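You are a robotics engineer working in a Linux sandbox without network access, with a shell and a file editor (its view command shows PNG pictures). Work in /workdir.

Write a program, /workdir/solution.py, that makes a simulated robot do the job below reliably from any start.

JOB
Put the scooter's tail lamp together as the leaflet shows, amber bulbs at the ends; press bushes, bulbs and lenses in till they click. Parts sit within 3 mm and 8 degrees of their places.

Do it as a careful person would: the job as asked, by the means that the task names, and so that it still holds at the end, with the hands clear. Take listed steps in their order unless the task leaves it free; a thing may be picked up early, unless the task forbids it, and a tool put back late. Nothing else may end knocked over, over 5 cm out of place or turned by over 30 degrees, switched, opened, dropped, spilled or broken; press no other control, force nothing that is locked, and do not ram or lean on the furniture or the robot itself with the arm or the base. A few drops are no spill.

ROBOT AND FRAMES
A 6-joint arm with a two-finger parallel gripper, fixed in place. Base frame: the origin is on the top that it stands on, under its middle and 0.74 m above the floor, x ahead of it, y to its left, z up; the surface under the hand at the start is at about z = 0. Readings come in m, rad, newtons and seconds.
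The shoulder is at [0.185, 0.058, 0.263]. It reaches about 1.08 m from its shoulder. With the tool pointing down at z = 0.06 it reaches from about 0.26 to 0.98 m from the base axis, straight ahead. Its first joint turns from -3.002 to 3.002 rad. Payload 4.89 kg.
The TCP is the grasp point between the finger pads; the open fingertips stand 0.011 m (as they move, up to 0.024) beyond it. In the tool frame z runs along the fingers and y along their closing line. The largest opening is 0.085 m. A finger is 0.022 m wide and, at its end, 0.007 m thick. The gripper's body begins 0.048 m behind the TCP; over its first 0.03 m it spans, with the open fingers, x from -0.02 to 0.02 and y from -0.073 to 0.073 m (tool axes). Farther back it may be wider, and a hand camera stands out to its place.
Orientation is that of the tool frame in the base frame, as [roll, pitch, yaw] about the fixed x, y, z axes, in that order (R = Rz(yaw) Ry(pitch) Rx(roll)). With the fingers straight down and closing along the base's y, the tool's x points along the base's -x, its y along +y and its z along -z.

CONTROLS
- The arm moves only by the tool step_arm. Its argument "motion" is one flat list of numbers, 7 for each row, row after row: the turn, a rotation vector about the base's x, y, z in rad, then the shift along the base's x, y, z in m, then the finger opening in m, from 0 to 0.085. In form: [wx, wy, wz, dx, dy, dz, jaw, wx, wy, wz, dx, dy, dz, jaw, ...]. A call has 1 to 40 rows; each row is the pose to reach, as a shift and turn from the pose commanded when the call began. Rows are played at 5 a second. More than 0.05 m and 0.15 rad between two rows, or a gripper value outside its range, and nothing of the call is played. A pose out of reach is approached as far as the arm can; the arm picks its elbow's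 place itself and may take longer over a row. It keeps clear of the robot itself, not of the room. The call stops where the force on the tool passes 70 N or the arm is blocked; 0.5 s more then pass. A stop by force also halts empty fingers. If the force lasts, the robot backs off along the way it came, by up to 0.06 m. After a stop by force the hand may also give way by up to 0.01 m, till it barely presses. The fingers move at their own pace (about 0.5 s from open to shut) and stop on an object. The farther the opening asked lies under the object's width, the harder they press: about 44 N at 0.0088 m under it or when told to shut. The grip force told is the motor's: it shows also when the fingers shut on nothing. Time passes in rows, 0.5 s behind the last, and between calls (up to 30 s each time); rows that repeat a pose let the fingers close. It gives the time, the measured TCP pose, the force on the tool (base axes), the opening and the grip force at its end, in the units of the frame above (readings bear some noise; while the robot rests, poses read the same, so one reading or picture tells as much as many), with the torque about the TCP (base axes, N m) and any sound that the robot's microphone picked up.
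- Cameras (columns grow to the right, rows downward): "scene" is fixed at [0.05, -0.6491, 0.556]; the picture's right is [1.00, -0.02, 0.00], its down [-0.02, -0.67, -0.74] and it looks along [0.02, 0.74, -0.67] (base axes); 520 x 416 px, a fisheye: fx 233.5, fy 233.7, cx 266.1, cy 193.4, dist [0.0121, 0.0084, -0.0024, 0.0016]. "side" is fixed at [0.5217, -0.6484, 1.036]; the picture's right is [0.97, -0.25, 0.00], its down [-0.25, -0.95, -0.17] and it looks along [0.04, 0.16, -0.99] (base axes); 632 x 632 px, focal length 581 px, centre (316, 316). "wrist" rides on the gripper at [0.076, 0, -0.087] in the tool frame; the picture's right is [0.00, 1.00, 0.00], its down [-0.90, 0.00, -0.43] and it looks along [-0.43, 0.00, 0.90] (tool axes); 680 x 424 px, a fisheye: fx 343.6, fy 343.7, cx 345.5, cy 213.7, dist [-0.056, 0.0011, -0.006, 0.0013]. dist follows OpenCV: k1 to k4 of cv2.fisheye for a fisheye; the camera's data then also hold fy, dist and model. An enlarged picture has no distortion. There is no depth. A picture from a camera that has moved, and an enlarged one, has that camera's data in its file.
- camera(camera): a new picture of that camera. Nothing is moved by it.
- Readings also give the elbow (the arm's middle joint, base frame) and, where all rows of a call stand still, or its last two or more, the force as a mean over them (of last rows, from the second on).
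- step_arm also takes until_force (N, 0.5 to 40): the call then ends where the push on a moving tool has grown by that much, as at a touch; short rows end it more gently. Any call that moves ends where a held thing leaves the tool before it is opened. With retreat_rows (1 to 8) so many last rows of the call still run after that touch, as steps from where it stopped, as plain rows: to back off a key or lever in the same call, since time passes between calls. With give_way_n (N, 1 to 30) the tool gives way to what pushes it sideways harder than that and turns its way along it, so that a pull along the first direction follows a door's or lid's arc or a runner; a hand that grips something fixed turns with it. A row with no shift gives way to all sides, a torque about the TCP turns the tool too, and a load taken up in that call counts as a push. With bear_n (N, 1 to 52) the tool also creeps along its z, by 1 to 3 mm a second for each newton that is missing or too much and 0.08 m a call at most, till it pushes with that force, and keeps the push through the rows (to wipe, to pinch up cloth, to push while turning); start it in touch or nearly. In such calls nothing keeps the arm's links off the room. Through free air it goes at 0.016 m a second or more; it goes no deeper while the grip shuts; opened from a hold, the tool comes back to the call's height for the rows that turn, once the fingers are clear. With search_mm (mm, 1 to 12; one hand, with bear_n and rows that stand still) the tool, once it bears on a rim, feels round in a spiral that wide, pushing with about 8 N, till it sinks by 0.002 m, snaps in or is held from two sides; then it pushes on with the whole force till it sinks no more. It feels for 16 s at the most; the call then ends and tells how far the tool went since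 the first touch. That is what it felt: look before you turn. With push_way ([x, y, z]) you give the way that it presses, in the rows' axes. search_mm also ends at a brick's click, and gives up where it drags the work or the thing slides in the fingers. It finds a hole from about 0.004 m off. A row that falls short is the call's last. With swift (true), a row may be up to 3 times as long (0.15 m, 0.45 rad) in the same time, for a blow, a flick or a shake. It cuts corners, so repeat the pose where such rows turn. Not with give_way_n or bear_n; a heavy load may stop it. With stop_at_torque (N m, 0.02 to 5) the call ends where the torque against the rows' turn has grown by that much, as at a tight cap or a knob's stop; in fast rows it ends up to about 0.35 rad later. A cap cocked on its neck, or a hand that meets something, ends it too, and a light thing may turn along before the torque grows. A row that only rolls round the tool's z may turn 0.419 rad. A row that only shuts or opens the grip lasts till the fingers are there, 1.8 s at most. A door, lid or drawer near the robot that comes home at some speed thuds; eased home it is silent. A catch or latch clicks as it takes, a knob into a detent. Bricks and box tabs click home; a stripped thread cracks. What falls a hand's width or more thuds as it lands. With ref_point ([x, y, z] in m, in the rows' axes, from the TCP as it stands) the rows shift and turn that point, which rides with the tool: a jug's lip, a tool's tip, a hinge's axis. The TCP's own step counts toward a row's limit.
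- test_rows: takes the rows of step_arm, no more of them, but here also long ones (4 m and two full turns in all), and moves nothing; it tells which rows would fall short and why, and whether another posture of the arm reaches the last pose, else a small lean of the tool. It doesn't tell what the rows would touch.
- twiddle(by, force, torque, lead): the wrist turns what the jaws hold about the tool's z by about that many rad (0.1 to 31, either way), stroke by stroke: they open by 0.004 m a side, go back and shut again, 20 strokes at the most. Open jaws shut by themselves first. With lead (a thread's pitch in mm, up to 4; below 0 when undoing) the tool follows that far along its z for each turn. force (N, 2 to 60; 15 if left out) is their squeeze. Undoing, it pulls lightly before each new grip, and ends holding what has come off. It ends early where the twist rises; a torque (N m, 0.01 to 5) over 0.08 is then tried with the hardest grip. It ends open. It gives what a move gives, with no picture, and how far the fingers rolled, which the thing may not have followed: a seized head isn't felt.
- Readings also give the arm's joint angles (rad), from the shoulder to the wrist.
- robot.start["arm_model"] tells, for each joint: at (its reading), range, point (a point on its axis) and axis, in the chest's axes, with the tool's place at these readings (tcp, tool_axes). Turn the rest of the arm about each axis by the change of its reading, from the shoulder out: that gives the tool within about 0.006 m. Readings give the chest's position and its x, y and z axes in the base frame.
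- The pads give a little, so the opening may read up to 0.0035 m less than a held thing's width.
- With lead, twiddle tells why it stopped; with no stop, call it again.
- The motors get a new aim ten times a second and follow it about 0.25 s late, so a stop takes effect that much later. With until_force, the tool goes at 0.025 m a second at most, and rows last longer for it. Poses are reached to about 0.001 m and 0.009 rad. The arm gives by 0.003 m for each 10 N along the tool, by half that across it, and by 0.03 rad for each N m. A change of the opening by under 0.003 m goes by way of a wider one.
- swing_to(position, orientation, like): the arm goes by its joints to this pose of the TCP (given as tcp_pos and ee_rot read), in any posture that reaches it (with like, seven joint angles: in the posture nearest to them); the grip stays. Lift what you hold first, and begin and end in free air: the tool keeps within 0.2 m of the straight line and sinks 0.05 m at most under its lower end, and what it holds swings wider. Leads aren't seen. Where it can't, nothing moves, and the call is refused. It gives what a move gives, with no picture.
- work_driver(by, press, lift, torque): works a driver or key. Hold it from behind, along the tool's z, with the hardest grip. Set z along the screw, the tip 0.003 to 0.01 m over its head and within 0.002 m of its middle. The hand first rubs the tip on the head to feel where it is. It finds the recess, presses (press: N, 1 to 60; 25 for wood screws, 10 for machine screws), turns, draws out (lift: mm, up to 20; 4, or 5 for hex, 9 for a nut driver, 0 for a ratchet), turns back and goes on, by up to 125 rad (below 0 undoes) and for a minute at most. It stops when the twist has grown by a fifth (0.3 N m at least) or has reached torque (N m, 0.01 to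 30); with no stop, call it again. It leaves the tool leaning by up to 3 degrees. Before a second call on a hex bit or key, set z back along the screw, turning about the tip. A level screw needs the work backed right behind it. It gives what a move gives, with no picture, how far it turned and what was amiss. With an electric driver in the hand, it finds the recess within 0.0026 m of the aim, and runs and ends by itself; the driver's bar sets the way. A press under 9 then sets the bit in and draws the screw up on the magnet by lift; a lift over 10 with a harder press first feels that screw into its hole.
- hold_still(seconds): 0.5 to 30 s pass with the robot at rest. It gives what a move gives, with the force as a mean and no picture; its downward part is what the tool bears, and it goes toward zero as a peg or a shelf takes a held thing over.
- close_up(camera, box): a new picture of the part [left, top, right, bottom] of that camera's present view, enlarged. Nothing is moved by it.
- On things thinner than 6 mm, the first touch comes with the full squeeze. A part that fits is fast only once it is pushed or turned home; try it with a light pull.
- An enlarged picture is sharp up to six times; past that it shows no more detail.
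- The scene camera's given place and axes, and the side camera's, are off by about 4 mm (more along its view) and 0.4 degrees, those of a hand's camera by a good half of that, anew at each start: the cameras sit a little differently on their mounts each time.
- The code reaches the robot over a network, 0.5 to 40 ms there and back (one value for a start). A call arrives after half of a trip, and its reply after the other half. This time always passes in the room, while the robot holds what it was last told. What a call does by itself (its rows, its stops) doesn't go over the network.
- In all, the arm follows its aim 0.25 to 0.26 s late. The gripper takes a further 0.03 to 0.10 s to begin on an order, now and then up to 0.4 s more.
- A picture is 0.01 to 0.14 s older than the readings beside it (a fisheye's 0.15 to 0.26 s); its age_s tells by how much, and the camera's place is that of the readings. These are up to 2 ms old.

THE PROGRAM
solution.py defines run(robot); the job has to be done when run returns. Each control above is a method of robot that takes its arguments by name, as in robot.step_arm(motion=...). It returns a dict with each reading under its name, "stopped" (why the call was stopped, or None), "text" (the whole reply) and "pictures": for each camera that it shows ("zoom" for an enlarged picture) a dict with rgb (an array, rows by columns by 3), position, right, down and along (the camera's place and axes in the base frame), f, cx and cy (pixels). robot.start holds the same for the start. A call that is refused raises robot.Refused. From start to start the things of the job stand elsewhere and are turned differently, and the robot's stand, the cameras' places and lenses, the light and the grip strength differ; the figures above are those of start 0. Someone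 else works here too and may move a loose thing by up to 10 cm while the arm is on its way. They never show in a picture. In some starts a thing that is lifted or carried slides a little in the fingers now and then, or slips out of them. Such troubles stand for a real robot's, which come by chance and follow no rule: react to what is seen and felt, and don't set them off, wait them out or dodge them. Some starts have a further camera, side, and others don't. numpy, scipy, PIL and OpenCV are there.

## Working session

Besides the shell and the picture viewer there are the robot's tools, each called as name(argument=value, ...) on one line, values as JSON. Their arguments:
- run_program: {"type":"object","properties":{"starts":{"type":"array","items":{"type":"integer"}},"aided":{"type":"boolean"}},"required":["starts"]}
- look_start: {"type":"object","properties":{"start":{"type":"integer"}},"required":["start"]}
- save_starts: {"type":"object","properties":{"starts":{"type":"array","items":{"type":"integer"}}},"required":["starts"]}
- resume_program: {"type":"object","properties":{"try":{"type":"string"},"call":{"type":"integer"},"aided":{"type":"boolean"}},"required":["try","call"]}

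Start 0 reads:
clock: 0.0
tcp_pos: [0.4259, -0.4737, 0.287]
ee_rot: [-3.142, 0.0, -3.14]
wrist_force: [0.0, -0.2, 0.0]
wrist_torque: [-0.01, -0.03, 0.0]
opening: 0.0852
grip_force: 0.1
joint angles: [-1.14, 0.281, 0.0, 1.662, 1.943, 1.571, -1.14]
elbow: [0.1168, -0.1058, 0.6704]
chest position: [0.0, 0.0, 0.2629]
chest axes: [[1.0, 0.0004, 0.0], [-0.0004, 1.0, 0.0], [0.0, 0.0, 1.0]]
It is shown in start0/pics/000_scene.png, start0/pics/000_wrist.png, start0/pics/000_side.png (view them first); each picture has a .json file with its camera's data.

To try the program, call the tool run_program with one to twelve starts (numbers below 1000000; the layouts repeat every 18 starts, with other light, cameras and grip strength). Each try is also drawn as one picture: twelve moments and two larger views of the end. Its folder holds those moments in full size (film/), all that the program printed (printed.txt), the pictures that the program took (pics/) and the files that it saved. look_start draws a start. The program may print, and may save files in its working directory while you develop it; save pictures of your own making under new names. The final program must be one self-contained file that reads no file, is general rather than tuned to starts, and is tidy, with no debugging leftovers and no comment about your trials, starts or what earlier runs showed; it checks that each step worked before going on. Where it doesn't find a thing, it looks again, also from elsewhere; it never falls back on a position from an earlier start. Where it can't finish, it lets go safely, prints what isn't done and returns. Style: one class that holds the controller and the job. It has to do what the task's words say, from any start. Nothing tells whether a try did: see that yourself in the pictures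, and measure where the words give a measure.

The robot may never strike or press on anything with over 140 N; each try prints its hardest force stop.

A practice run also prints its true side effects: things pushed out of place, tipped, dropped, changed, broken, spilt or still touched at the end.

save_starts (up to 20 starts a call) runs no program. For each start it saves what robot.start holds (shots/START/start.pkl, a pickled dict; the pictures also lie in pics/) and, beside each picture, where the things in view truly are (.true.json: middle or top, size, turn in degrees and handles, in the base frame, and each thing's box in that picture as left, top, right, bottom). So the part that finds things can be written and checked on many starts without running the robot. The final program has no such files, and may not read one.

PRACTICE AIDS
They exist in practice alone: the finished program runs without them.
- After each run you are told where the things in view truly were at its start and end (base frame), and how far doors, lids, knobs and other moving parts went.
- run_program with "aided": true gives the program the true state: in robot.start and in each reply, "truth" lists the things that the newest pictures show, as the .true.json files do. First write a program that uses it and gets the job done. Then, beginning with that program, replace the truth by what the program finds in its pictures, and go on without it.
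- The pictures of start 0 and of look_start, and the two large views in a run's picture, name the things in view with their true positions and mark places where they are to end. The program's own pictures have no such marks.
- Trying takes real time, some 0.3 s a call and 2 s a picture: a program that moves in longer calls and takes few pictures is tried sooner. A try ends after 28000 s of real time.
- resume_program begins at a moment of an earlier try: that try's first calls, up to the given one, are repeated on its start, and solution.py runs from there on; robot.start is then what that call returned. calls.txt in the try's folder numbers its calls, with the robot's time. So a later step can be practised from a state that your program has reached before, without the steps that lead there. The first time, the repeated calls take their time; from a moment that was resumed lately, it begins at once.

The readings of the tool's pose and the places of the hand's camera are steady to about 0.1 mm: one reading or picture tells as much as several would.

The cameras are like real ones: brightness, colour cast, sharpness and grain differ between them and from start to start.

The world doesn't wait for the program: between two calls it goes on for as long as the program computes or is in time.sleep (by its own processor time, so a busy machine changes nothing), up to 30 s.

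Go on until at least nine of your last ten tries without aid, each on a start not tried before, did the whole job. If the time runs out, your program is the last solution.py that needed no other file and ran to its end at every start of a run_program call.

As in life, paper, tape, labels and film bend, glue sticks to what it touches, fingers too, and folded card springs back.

```bash
cd /workdir; ls -laR . | head -50; cat start0/pics/*.json; nproc; free -g; python3 -c "import cv2, scipy, numpy; print(cv2.__version__, scipy.__version__, numpy.__version__)"
```

```text
.:
total 16
drwxr-xr-x  4 agent agent 4096 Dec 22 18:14 .
drwxr-xr-x 22 root  root  4096 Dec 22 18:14 ..
drwxr-xr-x  2 agent agent 4096 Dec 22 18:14 pics
drwxr-xr-x  3 agent agent 4096 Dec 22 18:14 start0

./pics:
total 8
drwxr-xr-x 2 agent agent 4096 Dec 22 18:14 .
drwxr-xr-x 4 agent agent 4096 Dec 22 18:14 ..

./start0:
total 12
drwxr-xr-x 3 agent agent 4096 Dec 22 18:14 .
drwxr-xr-x 4 agent agent 4096 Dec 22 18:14 ..
drwxr-xr-x 2 agent agent 4096 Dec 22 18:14 pics

./start0/pics:
total 1280
drwxr-xr-x 2 agent agent   4096 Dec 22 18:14 .
drwxr-xr-x 3 agent agent   4096 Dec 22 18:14 ..
-rw-r--r-- 1 agent agent    271 Jan  1  1970 000_scene.json
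-rw-r--r-- 1 agent agent 323832 Jan  1  1970 000_scene.png
-rw-r--r-- 1 agent agent    197 Jan  1  1970 000_side.json
-rw-r--r-- 1 agent agent 579201 Jan  1  1970 000_side.png
-rw-r--r-- 1 agent agent    272 Jan  1  1970 000_wrist.json
-rw-r--r-- 1 agent agent 377606 Jan  1  1970 000_wrist.png
{"position": [0.05, -0.6491, 0.556], "right": [0.9997, -0.0234, 0.0], "down": [-0.0157, -0.671, -0.7413], "along": [0.0173, 0.7411, -0.6712], "f": 233.5, "cx": 266.1, "cy": 193.4, "fy": 233.7, "dist": [0.0121, 0.0084, -0.0024, 0.0016], "model": "fisheye", "age_s": 0.189}{"position": [0.5217, -0.6484, 1.036], "right": [0.9673, -0.2537, 0.0], "down": [-0.2501, -0.9538, -0.1666], "along": [0.0423, 0.1612, -0.986], "f": 581.2, "cx": 316.0, "cy": 316.0, "age_s": 0.053}{"position": [0.3502, -0.4734, 0.3745], "right": [-0.0013, 1.0, -0.0002], "down": [0.9029, 0.0013, 0.4299], "along": [0.4299, 0.0005, -0.9028], "f": 343.6, "cx": 345.5, "cy": 213.7, "fy": 343.7, "dist": [-0.056, 0.0011, -0.006, 0.0013], "model": "fisheye", "age_s": 0.208}2
               total        used        free      shared  buff/cache   available
Mem:               3           0           3           0           0           3
Swap:              0           0           0
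4.12.0 1.16.1 2.3.5
```

View /workdir/start0/pics/000_scene.png

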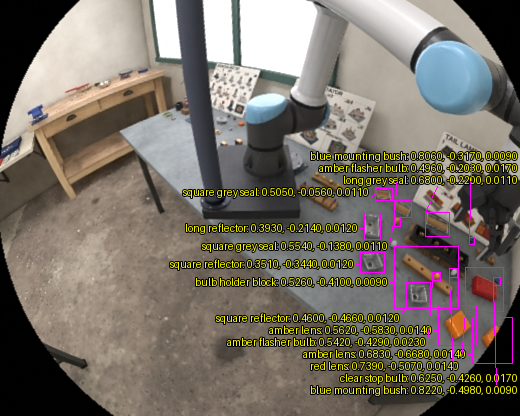

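View /workdir/start0/pics/000_wrist.png

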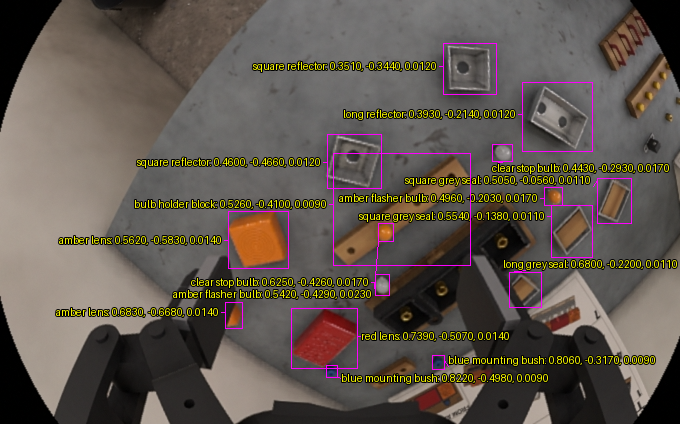

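View /workdir/start0/pics/000_side.png

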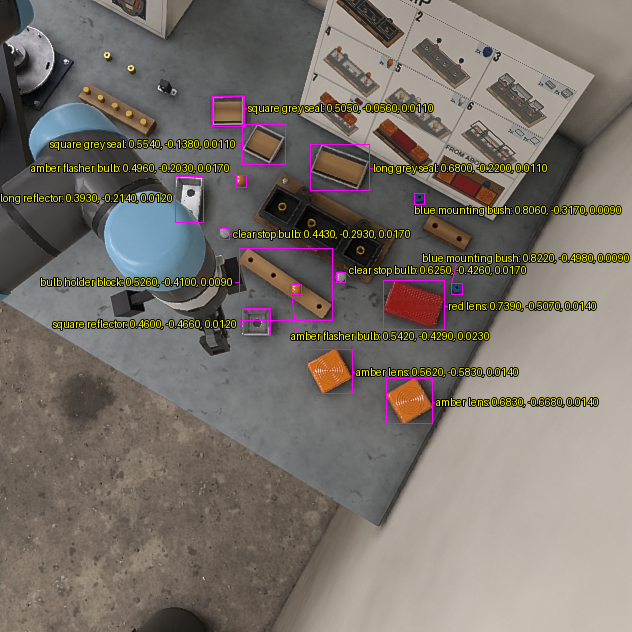

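save_starts(starts=[0,1,2,3,4,5,6,7,8,9,10,11,12,13,14,15,16,17])

```text
shots/0: start.pkl, pics/000_scene.true.json, pics/000_wrist.true.json, pics/000_side.true.json
shots/1: start.pkl, pics/000_scene.true.json, pics/000_wrist.true.json, pics/000_side.true.json
shots/2: start.pkl, pics/000_scene.true.json, pics/000_wrist.true.json, pics/000_side.true.json
shots/3: start.pkl, pics/000_scene.true.json, pics/000_wrist.true.json, pics/000_side.true.json
shots/4: start.pkl, pics/000_scene.true.json, pics/000_wrist.true.json, pics/000_side.true.json
shots/5: start.pkl, pics/000_scene.true.json, pics/000_wrist.true.json, pics/000_side.true.json
shots/6: start.pkl, pics/000_scene.true.json, pics/000_wrist.true.json, pics/000_side.true.json
shots/7: start.pkl, pics/000_scene.true.json, pics/000_wrist.true.json, pics/000_side.true.json
shots/8: start.pkl, pics/000_scene.true.json, pics/000_wrist.true.json, pics/000_side.true.json
shots/9: start.pkl, pics/000_scene.true.json, pics/000_wrist.true.json, pics/000_side.true.json
shots/10: start.pkl, pics/000_scene.true.json, pics/000_wrist.true.json, pics/000_side.true.json
shots/11: start.pkl, pics/000_scene.true.json, pics/000_wrist.true.json, pics/000_side.true.json
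shots/12: start.pkl, pics/000_scene.true.json, pics/000_wrist.true.json, pics/000_side.true.json
shots/13: start.pkl, pics/000_scene.true.json, pics/000_wrist.true.json, pics/000_side.true.json
shots/14: start.pkl, pics/000_scene.true.json, pics/000_wrist.true.json, pics/000_side.true.json
shots/15: start.pkl, pics/000_scene.true.json, pics/000_wrist.true.json, pics/000_side.true.json
shots/16: start.pkl, pics/000_scene.true.json, pics/000_wrist.true.json, pics/000_side.true.json
shots/17: start.pkl, pics/000_scene.true.json, pics/000_wrist.true.json, pics/000_side.true.json
```

look_start(start=1)

```text
clock: 0.0
tcp_pos: [0.3953, -0.4446, 0.3551]
ee_rot: [3.141, 0.0, -3.14]
wrist_force: [-0.2, 0.6, -1.2]
wrist_torque: [0.04, 0.0, 0.0]
opening: 0.0853
grip_force: 0.1
joint angles: [-1.168, 0.138, 0.0, 1.656, 1.794, 1.571, -1.169]
elbow: [0.0899, -0.0518, 0.6793]
chest position: [-0.0, 0.0001, 0.263]
chest axes: [[1.0, 0.0004, 0.0], [-0.0004, 1.0, 0.0], [0.0, 0.0, 1.0]]
pictures: runs/002_start1/pics/000_scene.png, runs/002_start1/pics/000_wrist.png, runs/002_start1/pics/000_side.png
```

```bash
cd /workdir; ls -R shots/0 runs; cat shots/0/pics/000_side.true.json; echo; python3 -c "
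import pickle
d=pickle.load(open('shots/0/start.pkl','rb'))
for k,v in d.items():
    if k!='pictures': print(k, v)
for k,v in d['pictures'].items():
    print(k,{a:(b if a!='rgb' else b.shape) for a,b in v.items()})
"
```

```text
runs:
002_start1

runs/002_start1:
pics

runs/002_start1/pics:
000_scene.json
000_scene.png
000_side.json
000_side.png
000_wrist.json
000_wrist.png

shots/0:
pics
start.pkl

shots/0/pics:
000_scene.json
000_scene.png
000_scene.true.json
000_side.json
000_side.png
000_side.true.json
000_wrist.json
000_wrist.png
000_wrist.true.json
{"time_s": 0.0, "things": [{"name": "square reflector", "centre": [0.46, -0.466, 0.012], "size": [0.047, 0.047, 0.024], "yaw": -14.0, "tilt": 0, "foot_top_z": [0.0, 0.024], "box": [243, 308, 270, 335]}, {"name": "square grey seal", "centre": [0.505, -0.056, 0.011], "size": [0.059, 0.059, 0.003], "yaw": -14.0, "tilt": 0, "foot_top_z": [0.009, 0.012], "box": [212, 96, 244, 126]}, {"name": "long reflector", "centre": [0.393, -0.214, 0.012], "size": [0.083, 0.047, 0.024], "yaw": -109.0, "tilt": 0, "foot_top_z": [0.0, 0.024], "box": [175, 176, 203, 222]}, {"name": "long grey seal", "centre": [0.68, -0.22, 0.011], "size": [0.095, 0.059, 0.003], "yaw": -36.0, "tilt": 0, "foot_top_z": [0.009, 0.012], "box": [310, 144, 369, 190]}, {"name": "square reflector", "centre": [0.351, -0.344, 0.012], "size": [0.047, 0.047, 0.024], "yaw": 4.0, "tilt": 0, "foot_top_z": [0.0, 0.024]}, {"name": "square grey seal", "centre": [0.554, -0.138, 0.011], "size": [0.059, 0.059, 0.003], "yaw": -43.0, "tilt": 0, "foot_top_z": [0.009, 0.012], "box": [242, 124, 285, 164]}, {"name": "amber lens", "centre": [0.683, -0.668, 0.014], "size": [0.058, 0.058, 0.027], "yaw": -165.0, "tilt": 0, "foot_top_z": [0.0, 0.027], "box": [386, 378, 432, 423]}, {"name":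 "amber flasher bulb", "centre": [0.496, -0.203, 0.017], "size": [0.017, 0.017, 0.033], "yaw": -151.0, "tilt": 0, "foot_top_z": [0.0, 0.033], "box": [236, 175, 246, 187]}, {"name": "red lens", "centre": [0.739, -0.507, 0.014], "size": [0.094, 0.058, 0.027], "yaw": -34.0, "tilt": 0, "foot_top_z": [0.0, 0.027], "box": [383, 280, 444, 329]}, {"name": "clear stop bulb", "centre": [0.625, -0.426, 0.017], "size": [0.017, 0.017, 0.033], "yaw": -146.0, "tilt": 0, "foot_top_z": [0.0, 0.033], "box": [336, 272, 345, 282]}, {"name": "clear stop bulb", "centre": [0.443, -0.293, 0.017], "size": [0.017, 0.017, 0.033], "yaw": -49.0, "tilt": 0, "foot_top_z": [0.0, 0.033], "box": [219, 228, 229, 239]}, {"name": "amber lens", "centre": [0.562, -0.583, 0.014], "size": [0.058, 0.058, 0.027], "yaw": -76.0, "tilt": 0, "foot_top_z": [0.0, 0.027], "box": [307, 349, 352, 393]}, {"name": "amber flasher bulb", "centre": [0.542, -0.429, 0.023], "size": [0.017, 0.017, 0.033], "yaw": -49.0, "tilt": 0, "foot_top_z": [0.007, 0.04], "box": [291, 284, 301, 294]}, {"name": "blue mounting bush", "centre": [0.806, -0.317, 0.009], "size": [0.017, 0.017, 0.018], "yaw": 121.0, "tilt": 0, "foot_top_z": [0.0, 0.018], "box": [414, 193, 424, 204]}, {"name": "blue mounting bush", "centre": [0.822, -0.498, 0.009], "size": [0.017, 0.017, 0.018], "yaw": -174.0, "tilt": 0, "foot_top_z": [0.0, 0.018], "box": [451, 283, 462, 294]}, {"name": "bulb holder block", "centre": [0.526, -0.41, 0.009], "size": [0.184, 0.03, 0.017], "yaw": -49.0, "tilt": 0, "foot_top_z": [0.0, 0.017], "box": [239, 248, 332, 320]}]}
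stopped None
text clock: 0.0
tcp_pos: [0.4259, -0.4737, 0.287]
ee_rot: [-3.142, 0.0, -3.14]
wrist_force: [0.0, -0.2, 0.0]
wrist_torque: [-0.01, -0.03, 0.0]
opening: 0.0852
grip_force: 0.1
joint angles: [-1.14, 0.281, 0.0, 1.662, 1.943, 1.571, -1.14]
elbow: [0.1168, -0.1058, 0.6704]
chest position: [0.0, 0.0, 0.2629]
chest axes: [[1.0, 0.0004, 0.0], [-0.0004, 1.0, 0.0], [0.0, 0.0, 1.0]]
clock 0.0
tcp_pos [0.4259, -0.4737, 0.287]
ee_rot [-3.142, 0.0, -3.14]
wrist_force [0.0, -0.2, 0.0]
wrist_torque [-0.01, -0.03, 0.0]
opening 0.0852
grip_force 0.1
joint angles [-1.14, 0.281, 0.0, 1.662, 1.943, 1.571, -1.14]
elbow [0.1168, -0.1058, 0.6704]
chest position [0.0, 0.0, 0.2629]
chest axes [[1.0, 0.0004, 0.0], [-0.0004, 1.0, 0.0], [0.0, 0.0, 1.0]]
arm_model {'at': [-1.139, 0.28117, 0.0, 1.66086, 1.9422, 1.57115, -1.14057], 'range': [[-2.96706, 2.96706], [-1.65806, 1.95477], [0.0, 0.0], [0.03491, 2.86234], [-1.15192, 4.76475], [-2.96706, 2.96706], [-3.05433, 3.05433]], 'point': [[0.06, 0.0, 0.0], [0.1853, 0.0578, 0.0], [0.1853, 0.0578, 0.0], [0.1157, -0.1042, 0.4083], [0.2686, -0.436, 0.2662], [0.3839, -0.3828, 0.2662], [0.4258, -0.4737, 0.1662]], 'axis': [[0.0, 0.0, 1.0], [0.9082, 0.4185, 0.0], [0.0, 0.0, 0.0], [0.9082, 0.4185, 0.0], [-0.9082, -0.4185, 0.0], [-0.4185, 0.9082, -0.0002], [-0.0003, -0.0004, -1.0]], 'slides': [False, False, False, False, False, False, False], 'tcp': [0.4257, -0.4737, 0.0241], 'tool_axes': [[-1.0, -0.0015, 0.0003], [-0.0015, 1.0, -0.0004], [-0.0003, -0.0004, -1.0]]}
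scene {'position': array([ 0.05  , -0.6491,  0.556 ]), 'right': array([ 0.9997, -0.0234,  0.    ]), 'down': array([-0.0157, -0.671 , -0.7413]), 'along': array([ 0.0173,  0.7411, -0.6712]), 'f': 233.5, 'cx': 266.1, 'cy': 193.4, 'fy': 233.7, 'dist': array([ 0.0121,  0.0084, -0.0024,  0.0016]), 'model': 'fisheye', 'age_s': 0.189, 'rgb': (416, 520, 3)}
wrist {'position': array([ 0.3502, -0.4734,  0.3745]), 'right': array([-1.3e-03,  1.0e+00, -2.0e-04]), 'down': array([0.9029, 0.0013, 0.4299]), 'along': array([ 4.299e-01,  5.000e-04, -9.028e-01]), 'f': 343.6, 'cx': 345.5, 'cy': 213.7, 'fy': 343.7, 'dist': array([-0.056 ,  0.0011, -0.006 ,  0.0013]), 'model': 'fisheye', 'age_s': 0.208, 'rgb': (424, 680, 3)}
side {'position': array([ 0.5217, -0.6484,  1.036 ]), 'right': array([ 0.9673, -0.2537,  0.    ]), 'down': array([-0.2501, -0.9538, -0.1666]), 'along': array([ 0.0423,  0.1612, -0.986 ]), 'f': 581.2, 'cx': 316.0, 'cy': 316.0, 'age_s': 0.053, 'rgb': (632, 632, 3)}
```

View /workdir/runs/002_start1/pics/000_side.png

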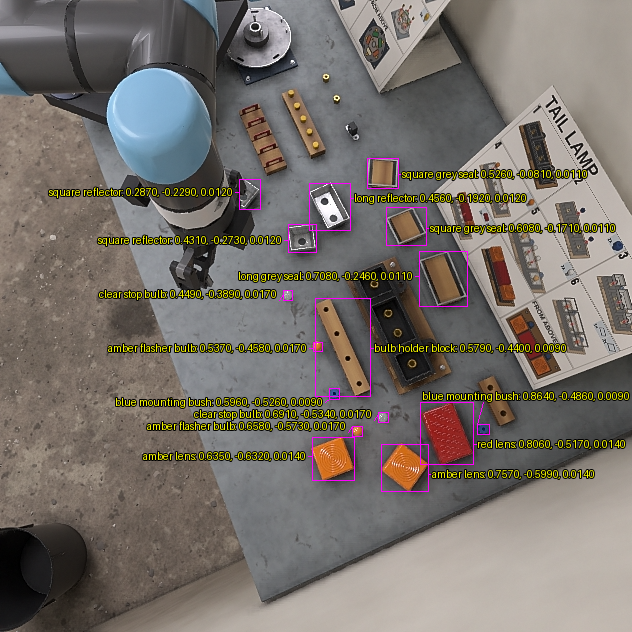

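```bash
cd /workdir; mkdir -p tmp; cat > tmp/mont.py <<'E'
import pickle, numpy as np, cv2
ims=[]
for s in range(18):
    d=pickle.load(open(f'shots/{s}/start.pkl','rb'))
    print(s, d['tcp_pos'], d['ee_rot'], list(d['pictures']), [ (v['rgb'].shape, v['f'], np.round(v['position'],2)) for k,v in d['pictures'].items()])
    ims.append(cv2.resize(d['pictures']['side']['rgb'],(632,632)))
for k in range(3):
    m=np.vstack([np.hstack(ims[k*6:k*6+3]),np.hstack(ims[k*6+3:k*6+6])])
    cv2.imwrite(f'tmp/m{k}.png',m[...,::-1])
E
python3 tmp/mont.py
cat > solution.py <<'E'
import numpy as np
from PIL import Image
def run(robot):
    print(robot.start.keys())
    print(robot.start.get('truth'))
    for i,b in enumerate([[300,0,600,230],[320,0,420,100],[400,10,500,110],[470,40,580,140],[300,40,400,140],[380,70,470,160],[450,90,550,190],[300,70,390,150],[360,100,450,190],[430,130,530,220],[240,160,400,300],[200,80,380,200]]):
        r=robot.close_up(camera='side',box=b)
        print({k:(v if k!='rgb' else v.shape) for k,v in r['pictures']['zoom'].items()})
E
```

```text
0 [0.4259, -0.4737, 0.287] [-3.142, 0.0, -3.14] ['scene', 'wrist', 'side'] [((416, 520, 3), 233.5, array([ 0.05, -0.65,  0.56])), ((424, 680, 3), 343.6, array([ 0.35, -0.47,  0.37])), ((632, 632, 3), 581.2, array([ 0.52, -0.65,  1.04]))]
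1 [0.3953, -0.4446, 0.3551] [3.141, 0.0, -3.14] ['scene', 'wrist', 'side'] [((416, 520, 3), 233.5, array([ 0.4 , -0.65,  0.56])), ((424, 680, 3), 343.6, array([ 0.32, -0.44,  0.44])), ((632, 632, 3), 559.1, array([ 0.6 , -0.63,  1.02]))]
2 [0.6174, 0.1107, 0.2916] [3.142, 0.0, -3.141] ['scene', 'wrist', 'side'] [((416, 520, 3), 233.5, array([ 0.22, -0.65,  0.72])), ((424, 680, 3), 343.6, array([0.54, 0.11, 0.38])), ((632, 632, 3), 675.6, array([ 0.47, -0.5 ,  1.14]))]
3 [0.4607, 0.0857, 0.2994] [-3.141, 0.0, -3.141] ['scene', 'wrist', 'side'] [((416, 520, 3), 233.5, array([ 0.05, -0.65,  0.56])), ((424, 680, 3), 343.6, array([0.39, 0.09, 0.39])), ((632, 632, 3), 805.9, array([ 0.34, -0.47,  1.07]))]
4 [0.3423, -0.4399, 0.2931] [3.142, 0.0, 3.141] ['scene', 'wrist', 'side'] [((416, 520, 3), 233.5, array([ 0.4 , -0.65,  0.56])), ((424, 680, 3), 343.6, array([ 0.27, -0.44,  0.38])), ((632, 632, 3), 639.7, array([ 0.45, -0.66,  1.11]))]
5 [0.4629, -0.3413, 0.3253] [3.141, 0.0, 3.142] ['scene', 'wrist', 'side'] [((416, 520, 3), 233.5, array([ 0.05, -0.5 ,  0.56])), ((424, 680, 3), 343.6, array([ 0.39, -0.34,  0.41])), ((632, 632, 3), 603.3, array([ 0.53, -0.43,  1.03]))]
6 [0.1644, -0.5436, 0.2667] [-3.142, 0.0, -3.142] ['scene', 'wrist', 'side'] [((416, 520, 3), 233.5, array([ 0.4 , -0.65,  0.72])), ((424, 680, 3), 343.6, array([ 0.09, -0.54,  0.35])), ((632, 632, 3), 772.6, array([ 0.18, -0.43,  1.03]))]
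7 [0.378, 0.4222, 0.3426] [-3.141, 0.0, -3.141] ['scene', 'wrist', 'side'] [((416, 520, 3), 233.5, array([ 0.05, -0.65,  0.72])), ((424, 680, 3), 343.6, array([0.3 , 0.42, 0.43])), ((632, 632, 3), 571.0, array([ 0.7 , -0.  ,  1.11]))]
8 [0.4585, -0.1169, 0.2956] [3.141, 0.0, -3.141] ['scene', 'wrist', 'side'] [((416, 520, 3), 233.5, array([ 0.4 , -0.5 ,  0.72])), ((424, 680, 3), 343.6, array([ 0.38, -0.12,  0.38])), ((632, 632, 3), 682.0, array([ 0.48, -0.41,  1.07]))]
9 [0.4311, 0.0373, 0.3125] [3.141, 0.0, -3.142] ['scene', 'wrist', 'side'] [((416, 520, 3), 233.5, array([ 0.4 , -0.65,  0.72])), ((424, 680, 3), 343.6, array([0.36, 0.04, 0.4 ])), ((632, 632, 3), 541.0, array([ 0.69, -0.08,  1.03]))]
10 [0.2828, -0.4346, 0.2661] [3.141, 0.0, 3.141] ['scene', 'wrist', 'side'] [((416, 520, 3), 233.5, array([ 0.4 , -0.65,  0.56])), ((424, 680, 3), 343.6, array([ 0.21, -0.43,  0.35])), ((632, 632, 3), 718.7, array([ 0.42, -0.44,  1.1 ]))]
11 [0.5503, -0.2823, 0.3198] [-3.141, 0.0, 3.142] ['scene', 'wrist', 'side'] [((416, 520, 3), 233.5, array([ 0.05, -0.5 ,  0.56])), ((424, 680, 3), 343.6, array([ 0.47, -0.28,  0.41])), ((632, 632, 3), 868.2, array([ 0.43, -0.73,  1.4 ]))]
12 [0.5396, -0.265, 0.3098] [-3.141, 0.0, -3.141] ['scene', 'wrist', 'side'] [((416, 520, 3), 233.5, array([ 0.22, -0.5 ,  0.72])), ((424, 680, 3), 343.6, array([ 0.46, -0.27,  0.4 ])), ((632, 632, 3), 767.5, array([ 0.3 , -0.67,  1.05]))]
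13 [0.507, -0.156, 0.2765] [3.142, 0.0, -3.14] ['scene', 'wrist', 'side'] [((416, 520, 3), 233.5, array([ 0.05, -0.65,  0.72])), ((424, 680, 3), 343.6, array([ 0.43, -0.16,  0.36])), ((632, 632, 3), 634.5, array([ 0.5 , -0.62,  0.98]))]
14 [0.4336, -0.4262, 0.274] [-3.141, 0.0, -3.14] ['scene', 'wrist', 'side'] [((416, 520, 3), 233.5, array([ 0.05, -0.5 ,  0.56])), ((424, 680, 3), 343.6, array([ 0.36, -0.43,  0.36])), ((632, 632, 3), 618.6, array([ 0.52, -0.63,  1.03]))]
15 [0.5683, -0.0495, 0.2979] [-3.141, 0.0, -3.141] ['scene', 'wrist', 'side'] [((416, 520, 3), 233.5, array([ 0.4 , -0.65,  0.56])), ((424, 680, 3), 343.6, array([ 0.49, -0.05,  0.39])), ((632, 632, 3), 685.1, array([ 0.4 , -0.47,  1.01]))]
16 [0.5712, -0.1182, 0.2727] [3.141, 0.0, -3.142] ['scene', 'wrist', 'side'] [((416, 520, 3), 233.5, array([ 0.05, -0.65,  0.56])), ((424, 680, 3), 343.6, array([ 0.5 , -0.12,  0.36])), ((632, 632, 3), 746.1, array([ 0.31, -0.63,  1.06]))]
17 [0.2066, -0.3877, 0.348] [-3.142, 0.0, -3.142] ['scene', 'wrist', 'side'] [((416, 520, 3), 233.5, array([ 0.05, -0.65,  0.56])), ((424, 680, 3), 343.6, array([ 0.13, -0.39,  0.44])), ((632, 632, 3), 630.2, array([ 0.6 , -0.53,  1.09]))]
```

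run_program(starts=[0], aided=true)

```text
start 0: the program ran to its end; ended at 0 s after 12 calls; force stops 0; side effects: none; picture: runs/003_start0/film.png
truly, at the start (base frame, m): square reflector middle [0.46, -0.466, 0.012], turned -14.0 degrees; square grey seal middle [0.505, -0.056, 0.011], turned -14.0 degrees; long reflector middle [0.393, -0.214, 0.012], turned -109.0 degrees; long grey seal middle [0.68, -0.22, 0.011], turned -36.0 degrees; square reflector middle [0.351, -0.344, 0.012], turned 4.0 degrees; square grey seal middle [0.554, -0.138, 0.011], turned -43.0 degrees; amber lens middle [0.683, -0.668, 0.014], turned -165.0 degrees; amber flasher bulb middle [0.496, -0.203, 0.017], turned -151.0 degrees; red lens middle [0.739, -0.507, 0.014], turned -34.0 degrees; clear stop bulb middle [0.625, -0.426, 0.017], turned -146.0 degrees; clear stop bulb middle [0.443, -0.293, 0.017], turned -49.0 degrees; amber lens middle [0.562, -0.583, 0.014], turned -76.0 degrees; amber flasher bulb middle [0.542, -0.429, 0.023], turned -49.0 degrees; blue mounting bush middle [0.806, -0.317, 0.009], turned 121.0 degrees; blue mounting bush middle [0.822, -0.498, 0.009], turned -174.0 degrees; bulb holder block middle [0.526, -0.41, 0.009], turned -49.0 degrees
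truly, at the end (base frame, m): square reflector middle [0.46, -0.466, 0.012], turned -14.0 degrees; square grey seal middle [0.505, -0.056, 0.011], turned -14.0 degrees; long reflector middle [0.393, -0.214, 0.012], turned -109.0 degrees; long grey seal middle [0.68, -0.22, 0.011], turned -36.0 degrees; square reflector middle [0.351, -0.344, 0.012], turned 4.0 degrees; square grey seal middle [0.554, -0.138, 0.011], turned -43.0 degrees; amber lens middle [0.683, -0.668, 0.014], turned -165.0 degrees; amber flasher bulb middle [0.496, -0.203, 0.017], turned -151.0 degrees; red lens middle [0.739, -0.507, 0.014], turned -34.0 degrees; clear stop bulb middle [0.625, -0.426, 0.017], turned -146.0 degrees; clear stop bulb middle [0.443, -0.293, 0.017], turned -49.0 degrees; amber lens middle [0.562, -0.583, 0.014], turned -76.0 degrees; amber flasher bulb middle [0.542, -0.429, 0.023], turned -49.0 degrees; blue mounting bush middle [0.806, -0.317, 0.009], turned 121.0 degrees; blue mounting bush middle [0.822, -0.498, 0.009], turned -174.0 degrees; bulb holder block middle [0.526, -0.41, 0.009], turned -49.0 degrees
-0.2501, -0.9538, -0.1666]), 'along': array([ 0.0423,  0.1612, -0.986 ]), 'f': 3673.2, 'cx': -530.9, 'cy': 1933.9, 'age_s': 0.04, 'rgb': (632, 632, 3)}
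{'position': array([ 0.5217, -0.6484,  1.036 ]), 'right': array([ 0.9673, -0.2537,  0.    ]), 'down': array([-0.2501, -0.9538, -0.1666]), 'along': array([ 0.0423,  0.1612, -0.986 ]), 'f': 3339.2, 'cx': -884.8, 'cy': 1614.5, 'age_s': 0.07, 'rgb': (632, 632, 3)}
{'position': array([ 0.5217, -0.6484,  1.036 ]), 'right': array([ 0.9673, -0.2537,  0.    ]), 'down': array([-0.2501, -0.9538, -0.1666]), 'along': array([ 0.0423,  0.1612, -0.986 ]), 'f': 3673.2, 'cx': 101.1, 'cy': 1744.3, 'age_s': 0.043, 'rgb': (632, 632, 3)}
{'position': array([ 0.5217, -0.6484,  1.036 ]), 'right': array([ 0.9673, -0.2537,  0.    ]), 'down': array([-0.2501, -0.9538, -0.1666]), 'along': array([ 0.0423,  0.1612, -0.986 ]), 'f': 4081.3, 'cx': -449.4, 'cy': 1727.5, 'age_s': 0.073, 'rgb': (632, 632, 3)}
{'position': array([ 0.5217, -0.6484,  1.036 ]), 'right': array([ 0.9673, -0.2537,  0.    ]), 'down': array([-0.2501, -0.9538, -0.1666]), 'along': array([ 0.0423,  0.1612, -0.986 ]), 'f': 3673.2, 'cx': -846.9, 'cy': 1428.3, 'age_s': 0.056, 'rgb': (632, 632, 3)}
{'position': array([ 0.5217, -0.6484,  1.036 ]), 'right': array([ 0.9673, -0.2537,  0.    ]), 'down': array([-0.2501, -0.9538, -0.1666]), 'along': array([ 0.0423,  0.1612, -0.986 ]), 'f': 4081.3, 'cx': 112.4, 'cy': 1762.6, 'age_s': 0.086, 'rgb': (632, 632, 3)}
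{'position': array([ 0.5217, -0.6484,  1.036 ]), 'right': array([ 0.9673, -0.2537,  0.    ]), 'down': array([-0.2501, -0.9538, -0.1666]), 'along': array([ 0.0423,  0.1612, -0.986 ]), 'f': 4081.3, 'cx': -309.0, 'cy': 1516.8, 'age_s': 0.07, 'rgb': (632, 632, 3)}
{'position': array([ 0.5217, -0.6484,  1.036 ]), 'right': array([ 0.9673, -0.2537,  0.    ]), 'down': array([-0.2501, -0.9538, -0.1666]), 'along': array([ 0.0423,  0.1612, -0.986 ]), 'f': 3673.2, 'cx': -720.5, 'cy': 1207.1, 'age_s': 0.1, 'rgb': (632, 632, 3)}
{'position': array([ 0.5217, -0.6484,  1.036 ]), 'right': array([ 0.9673, -0.2537,  0.    ]), 'down': array([-0.2501, -0.9538, -0.1666]), 'along': array([ 0.0423,  0.1612, -0.986 ]), 'f': 2295.7, 'cx': 300.2, 'cy': 655.7, 'age_s': 0.073, 'rgb': (632, 632, 3)}
{'position': array([ 0.5217, -0.6484,  1.036 ]), 'right': array([ 0.9673, -0.2537,  0.    ]), 'down': array([-0.2501, -0.9538, -0.1666]), 'along': array([ 0.0423,  0.1612, -0.986 ]), 'f': 2040.6, 'cx': 407.3, 'cy': 934.0, 'age_s': 0.037, 'rgb': (632, 632, 3)}
```

```bash
cd /workdir; ls runs/003_start0 runs/003_start0/pics; head -c 3000 runs/003_start0/printed.txt
```

```text
runs/003_start0:
calls.txt
film
film.png
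pics
printed.txt
solution.py

runs/003_start0/pics:
000_scene.json
000_scene.png
000_side.json
000_side.png
000_wrist.json
000_wrist.png
001_zoom.json
001_zoom.png
002_zoom.json
002_zoom.png
003_zoom.json
003_zoom.png
004_zoom.json
004_zoom.png
005_zoom.json
005_zoom.png
006_zoom.json
006_zoom.png
007_zoom.json
007_zoom.png
008_zoom.json
008_zoom.png
009_zoom.json
009_zoom.png
010_zoom.json
010_zoom.png
011_zoom.json
011_zoom.png
012_zoom.json
012_zoom.png
dict_keys(['stopped', 'text', 'clock', 'tcp_pos', 'ee_rot', 'wrist_force', 'wrist_torque', 'opening', 'grip_force', 'joint angles', 'elbow', 'chest position', 'chest axes', 'truth', 'pictures', 'arm_model'])
[{'name': 'square reflector', 'centre': [0.46, -0.466, 0.012], 'size': [0.047, 0.047, 0.024], 'yaw': -14.0, 'tilt': 0, 'foot_top_z': [0.0, 0.024]}, {'name': 'square grey seal', 'centre': [0.505, -0.056, 0.011], 'size': [0.059, 0.059, 0.003], 'yaw': -14.0, 'tilt': 0, 'foot_top_z': [0.009, 0.012]}, {'name': 'long reflector', 'centre': [0.393, -0.214, 0.012], 'size': [0.083, 0.047, 0.024], 'yaw': -109.0, 'tilt': 0, 'foot_top_z': [0.0, 0.024]}, {'name': 'long grey seal', 'centre': [0.68, -0.22, 0.011], 'size': [0.095, 0.059, 0.003], 'yaw': -36.0, 'tilt': 0, 'foot_top_z': [0.009, 0.012]}, {'name': 'square reflector', 'centre': [0.351, -0.344, 0.012], 'size': [0.047, 0.047, 0.024], 'yaw': 4.0, 'tilt': 0, 'foot_top_z': [0.0, 0.024]}, {'name': 'square grey seal', 'centre': [0.554, -0.138, 0.011], 'size': [0.059, 0.059, 0.003], 'yaw': -43.0, 'tilt': 0, 'foot_top_z': [0.009, 0.012]}, {'name': 'amber lens', 'centre': [0.683, -0.668, 0.014], 'size': [0.058, 0.058, 0.027], 'yaw': -165.0, 'tilt': 0, 'foot_top_z': [0.0, 0.027]}, {'name': 'amber flasher bulb', 'centre': [0.496, -0.203, 0.017], 'size': [0.017, 0.017, 0.033], 'yaw':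 -151.0, 'tilt': 0, 'foot_top_z': [0.0, 0.033]}, {'name': 'red lens', 'centre': [0.739, -0.507, 0.014], 'size': [0.094, 0.058, 0.027], 'yaw': -34.0, 'tilt': 0, 'foot_top_z': [0.0, 0.027]}, {'name': 'clear stop bulb', 'centre': [0.625, -0.426, 0.017], 'size': [0.017, 0.017, 0.033], 'yaw': -146.0, 'tilt': 0, 'foot_top_z': [0.0, 0.033]}, {'name': 'clear stop bulb', 'centre': [0.443, -0.293, 0.017], 'size': [0.017, 0.017, 0.033], 'yaw': -49.0, 'tilt': 0, 'foot_top_z': [0.0, 0.033]}, {'name': 'amber lens', 'centre': [0.562, -0.583, 0.014], 'size': [0.058, 0.058, 0.027], 'yaw': -76.0, 'tilt': 0, 'foot_top_z': [0.0, 0.027]}, {'name': 'amber flasher bulb', 'centre': [0.542, -0.429, 0.023], 'size': [0.017, 0.017, 0.033], 'yaw': -49.0, 'tilt': 0, 'foot_top_z': [0.007, 0.04]}, {'name': 'blue mounting bush', 'centre': [0.806, -0.317, 0.009], 'size': [0.017, 0.017, 0.018], 'yaw': 121.0, 'tilt': 0, 'foot_top_z': [0.0, 0.018]}, {'name': 'blue mounting bush', 'centre': [0.822, -0.498, 0.009], 'size': [0.017, 0.017, 0.018], 'yaw': -174.0, 'tilt': 0, 'foot_top_z': [0.0, 0.018]}, {'name': 'bulb holder block', 'centre': [0.526, -0.41, 0.009], 'size': [0.184, 0.03, 0.017], 'yaw': -49.0, 'tilt': 0, 'foot_top_z': [0.0, 0.017]}]
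{'position': array([ 0.5217, -0.6484,  1.036 ]), 'right': array([ 0.9673, -0.2537,  0.    ]), 'down': array([-0.2501, -0.9538, -0.1666]), 'along': array([ 0.0423,  0.1612, -0.986 ]), 'f': 1224.4, 'cx': 33.7, 'cy': 665.7, 'age_s': 0.036, 'rgb': (632, 632, 3)}
{'position': array([ 0.5217, -0.6484,  1.036 ]), 'right': array([ 0.9673, -0.2537,  0.    ]), 'down': array([-0.2501, -0.9538, -0.1666]), 'along': array([ 0.0423,  0.1612, -0.9
```

View /workdir/runs/003_start0/film.png

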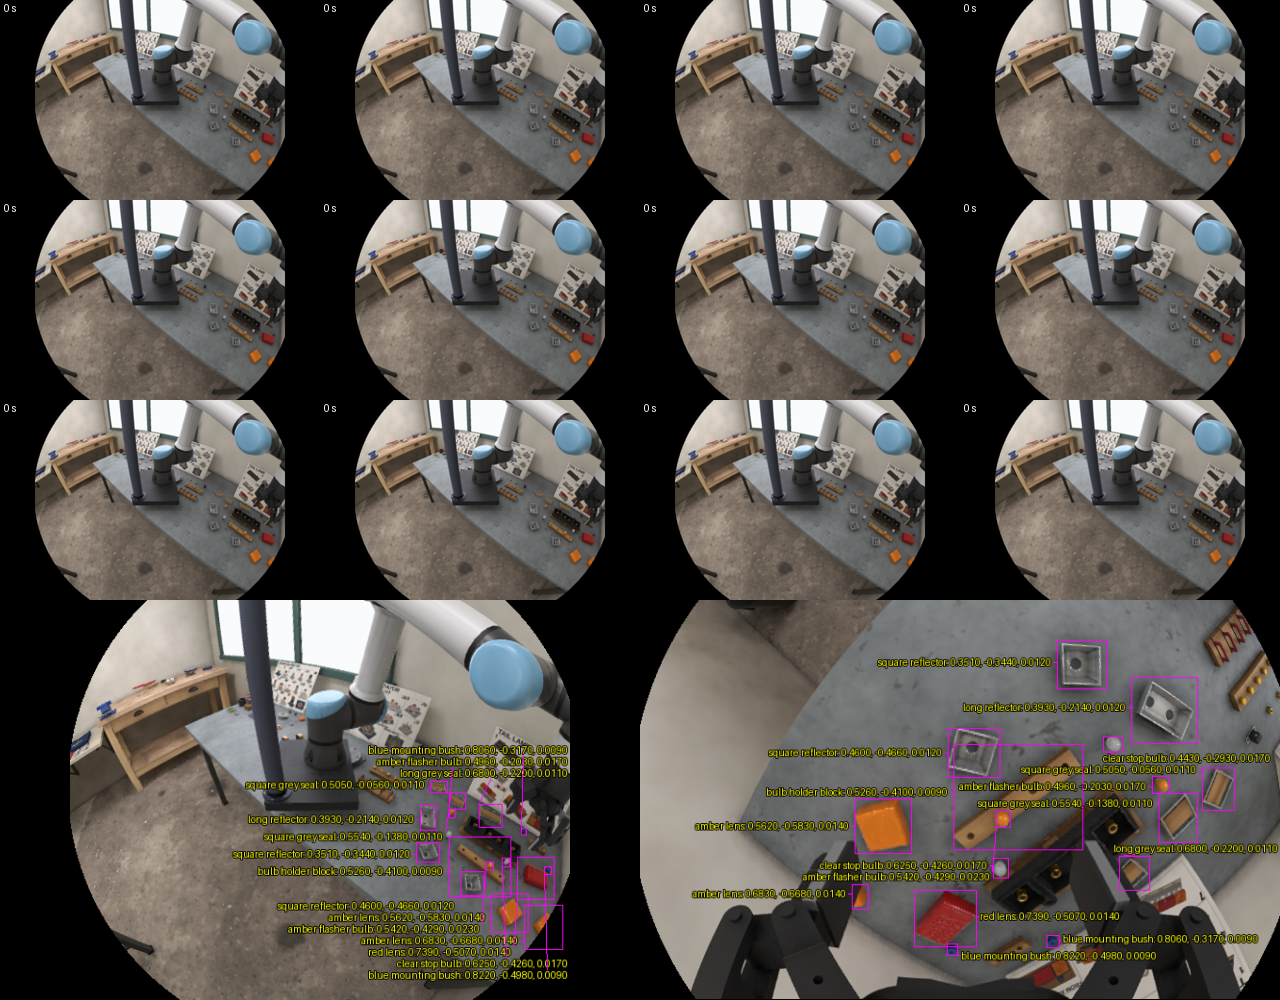

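View /workdir/tmp/m0.png

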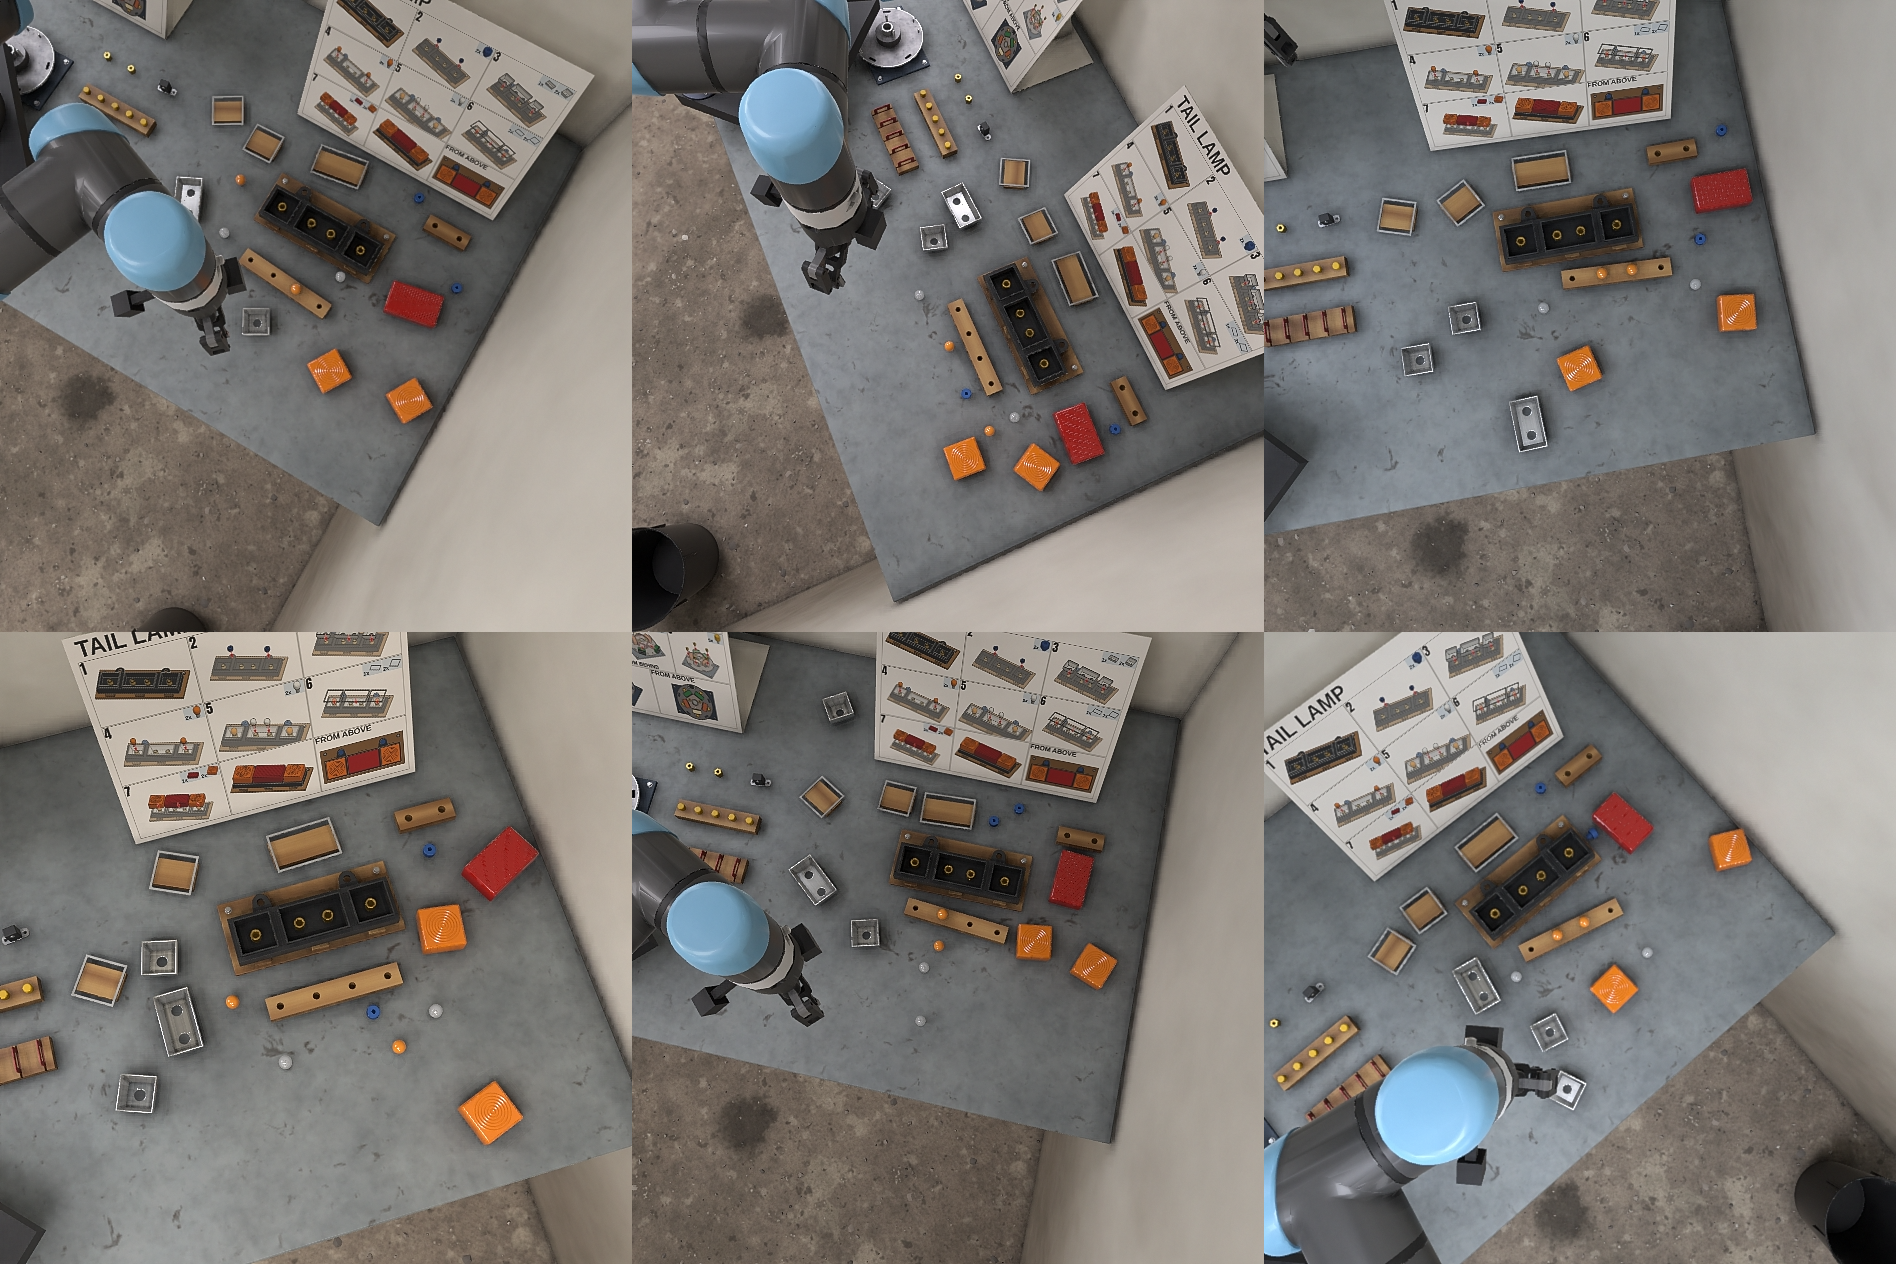

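```bash
cd /workdir; cat > solution.py <<'E'
import numpy as np
def run(robot):
    for b in [[65,0,425,220],[80,10,200,90],[190,0,310,80],[300,0,420,70],[95,70,215,150],[200,55,320,135],[300,30,420,110],[115,130,235,210],[220,110,340,190],[305,90,425,170],[210,220,410,350],[140,170,360,280]]:
        r=robot.close_up(camera='side',box=b)
E
```

```text
(no output)
```

run_program(starts=[3])

```text
start 3: the program ran to its end; ended at 0 s after 12 calls; force stops 0; side effects: none; picture: runs/004_start3/film.png
truly, at the start (base frame, m): square reflector middle [0.504, -0.141, 0.012], turned -148.0 degrees; square grey seal middle [0.439, -0.084, 0.011], turned -77.0 degrees; long reflector middle [0.441, -0.209, 0.012], turned 46.0 degrees; long grey seal middle [0.747, -0.229, 0.011], turned -43.0 degrees; square reflector middle [0.336, -0.212, 0.012], turned 25.0 degrees; square grey seal middle [0.621, -0.09, 0.011], turned -70.0 degrees; amber lens middle [0.727, -0.455, 0.014], turned -53.0 degrees; amber flasher bulb middle [0.499, -0.259, 0.017], turned 166.0 degrees; red lens middle [0.855, -0.485, 0.014], turned 162.0 degrees; clear stop bulb middle [0.618, -0.5, 0.017], turned -16.0 degrees; clear stop bulb middle [0.463, -0.359, 0.017], turned 38.0 degrees; amber lens middle [0.534, -0.621, 0.014], turned 154.0 degrees; amber flasher bulb middle [0.552, -0.479, 0.017], turned -92.0 degrees; blue mounting bush middle [0.579, -0.428, 0.009], turned -67.0 degrees; blue mounting bush middle [0.824, -0.389, 0.009], turned 32.0 degrees; black pickup middle [0.437, 0.055, 0.014], turned -37.0 degrees
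truly, at the end (base frame, m): square reflector middle [0.504, -0.141, 0.012], turned -148.0 degrees; square grey seal middle [0.439, -0.084, 0.011], turned -77.0 degrees; long reflector middle [0.441, -0.209, 0.012], turned 46.0 degrees; long grey seal middle [0.747, -0.229, 0.011], turned -43.0 degrees; square reflector middle [0.336, -0.212, 0.012], turned 25.0 degrees; square grey seal middle [0.621, -0.09, 0.011], turned -70.0 degrees; amber lens middle [0.727, -0.455, 0.014], turned -53.0 degrees; amber flasher bulb middle [0.499, -0.259, 0.017], turned 166.0 degrees; red lens middle [0.855, -0.485, 0.014], turned 162.0 degrees; clear stop bulb middle [0.618, -0.5, 0.017], turned -16.0 degrees; clear stop bulb middle [0.463, -0.359, 0.017], turned 38.0 degrees; amber lens middle [0.534, -0.621, 0.014], turned 154.0 degrees; amber flasher bulb middle [0.552, -0.479, 0.017], turned -92.0 degrees; blue mounting bush middle [0.579, -0.428, 0.009], turned -67.0 degrees; blue mounting bush middle [0.824, -0.389, 0.009], turned 32.0 degrees; black pickup middle [0.437, 0.055, 0.014], turned -37.0 degrees
```

```bash
cd /workdir; python3 -c "
import cv2, numpy as np
P='runs/004_start3/pics/'
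im=[cv2.imread(P+'%03d_zoom.png'%i) for i in range(1,13)]
print([i.shape for i in im])
im2=[cv2.resize(i,(632,632))[100:540] for i in im]
cv2.imwrite('tmp/a.png',np.vstack([np.hstack(im2[1:4]),np.hstack(im2[4:7]),np.hstack(im2[7:10])]))
"
```

```text
[(632, 632, 3), (632, 632, 3), (632, 632, 3), (632, 632, 3), (632, 632, 3), (632, 632, 3), (632, 632, 3), (632, 632, 3), (632, 632, 3), (632, 632, 3), (632, 632, 3), (632, 632, 3)]
```

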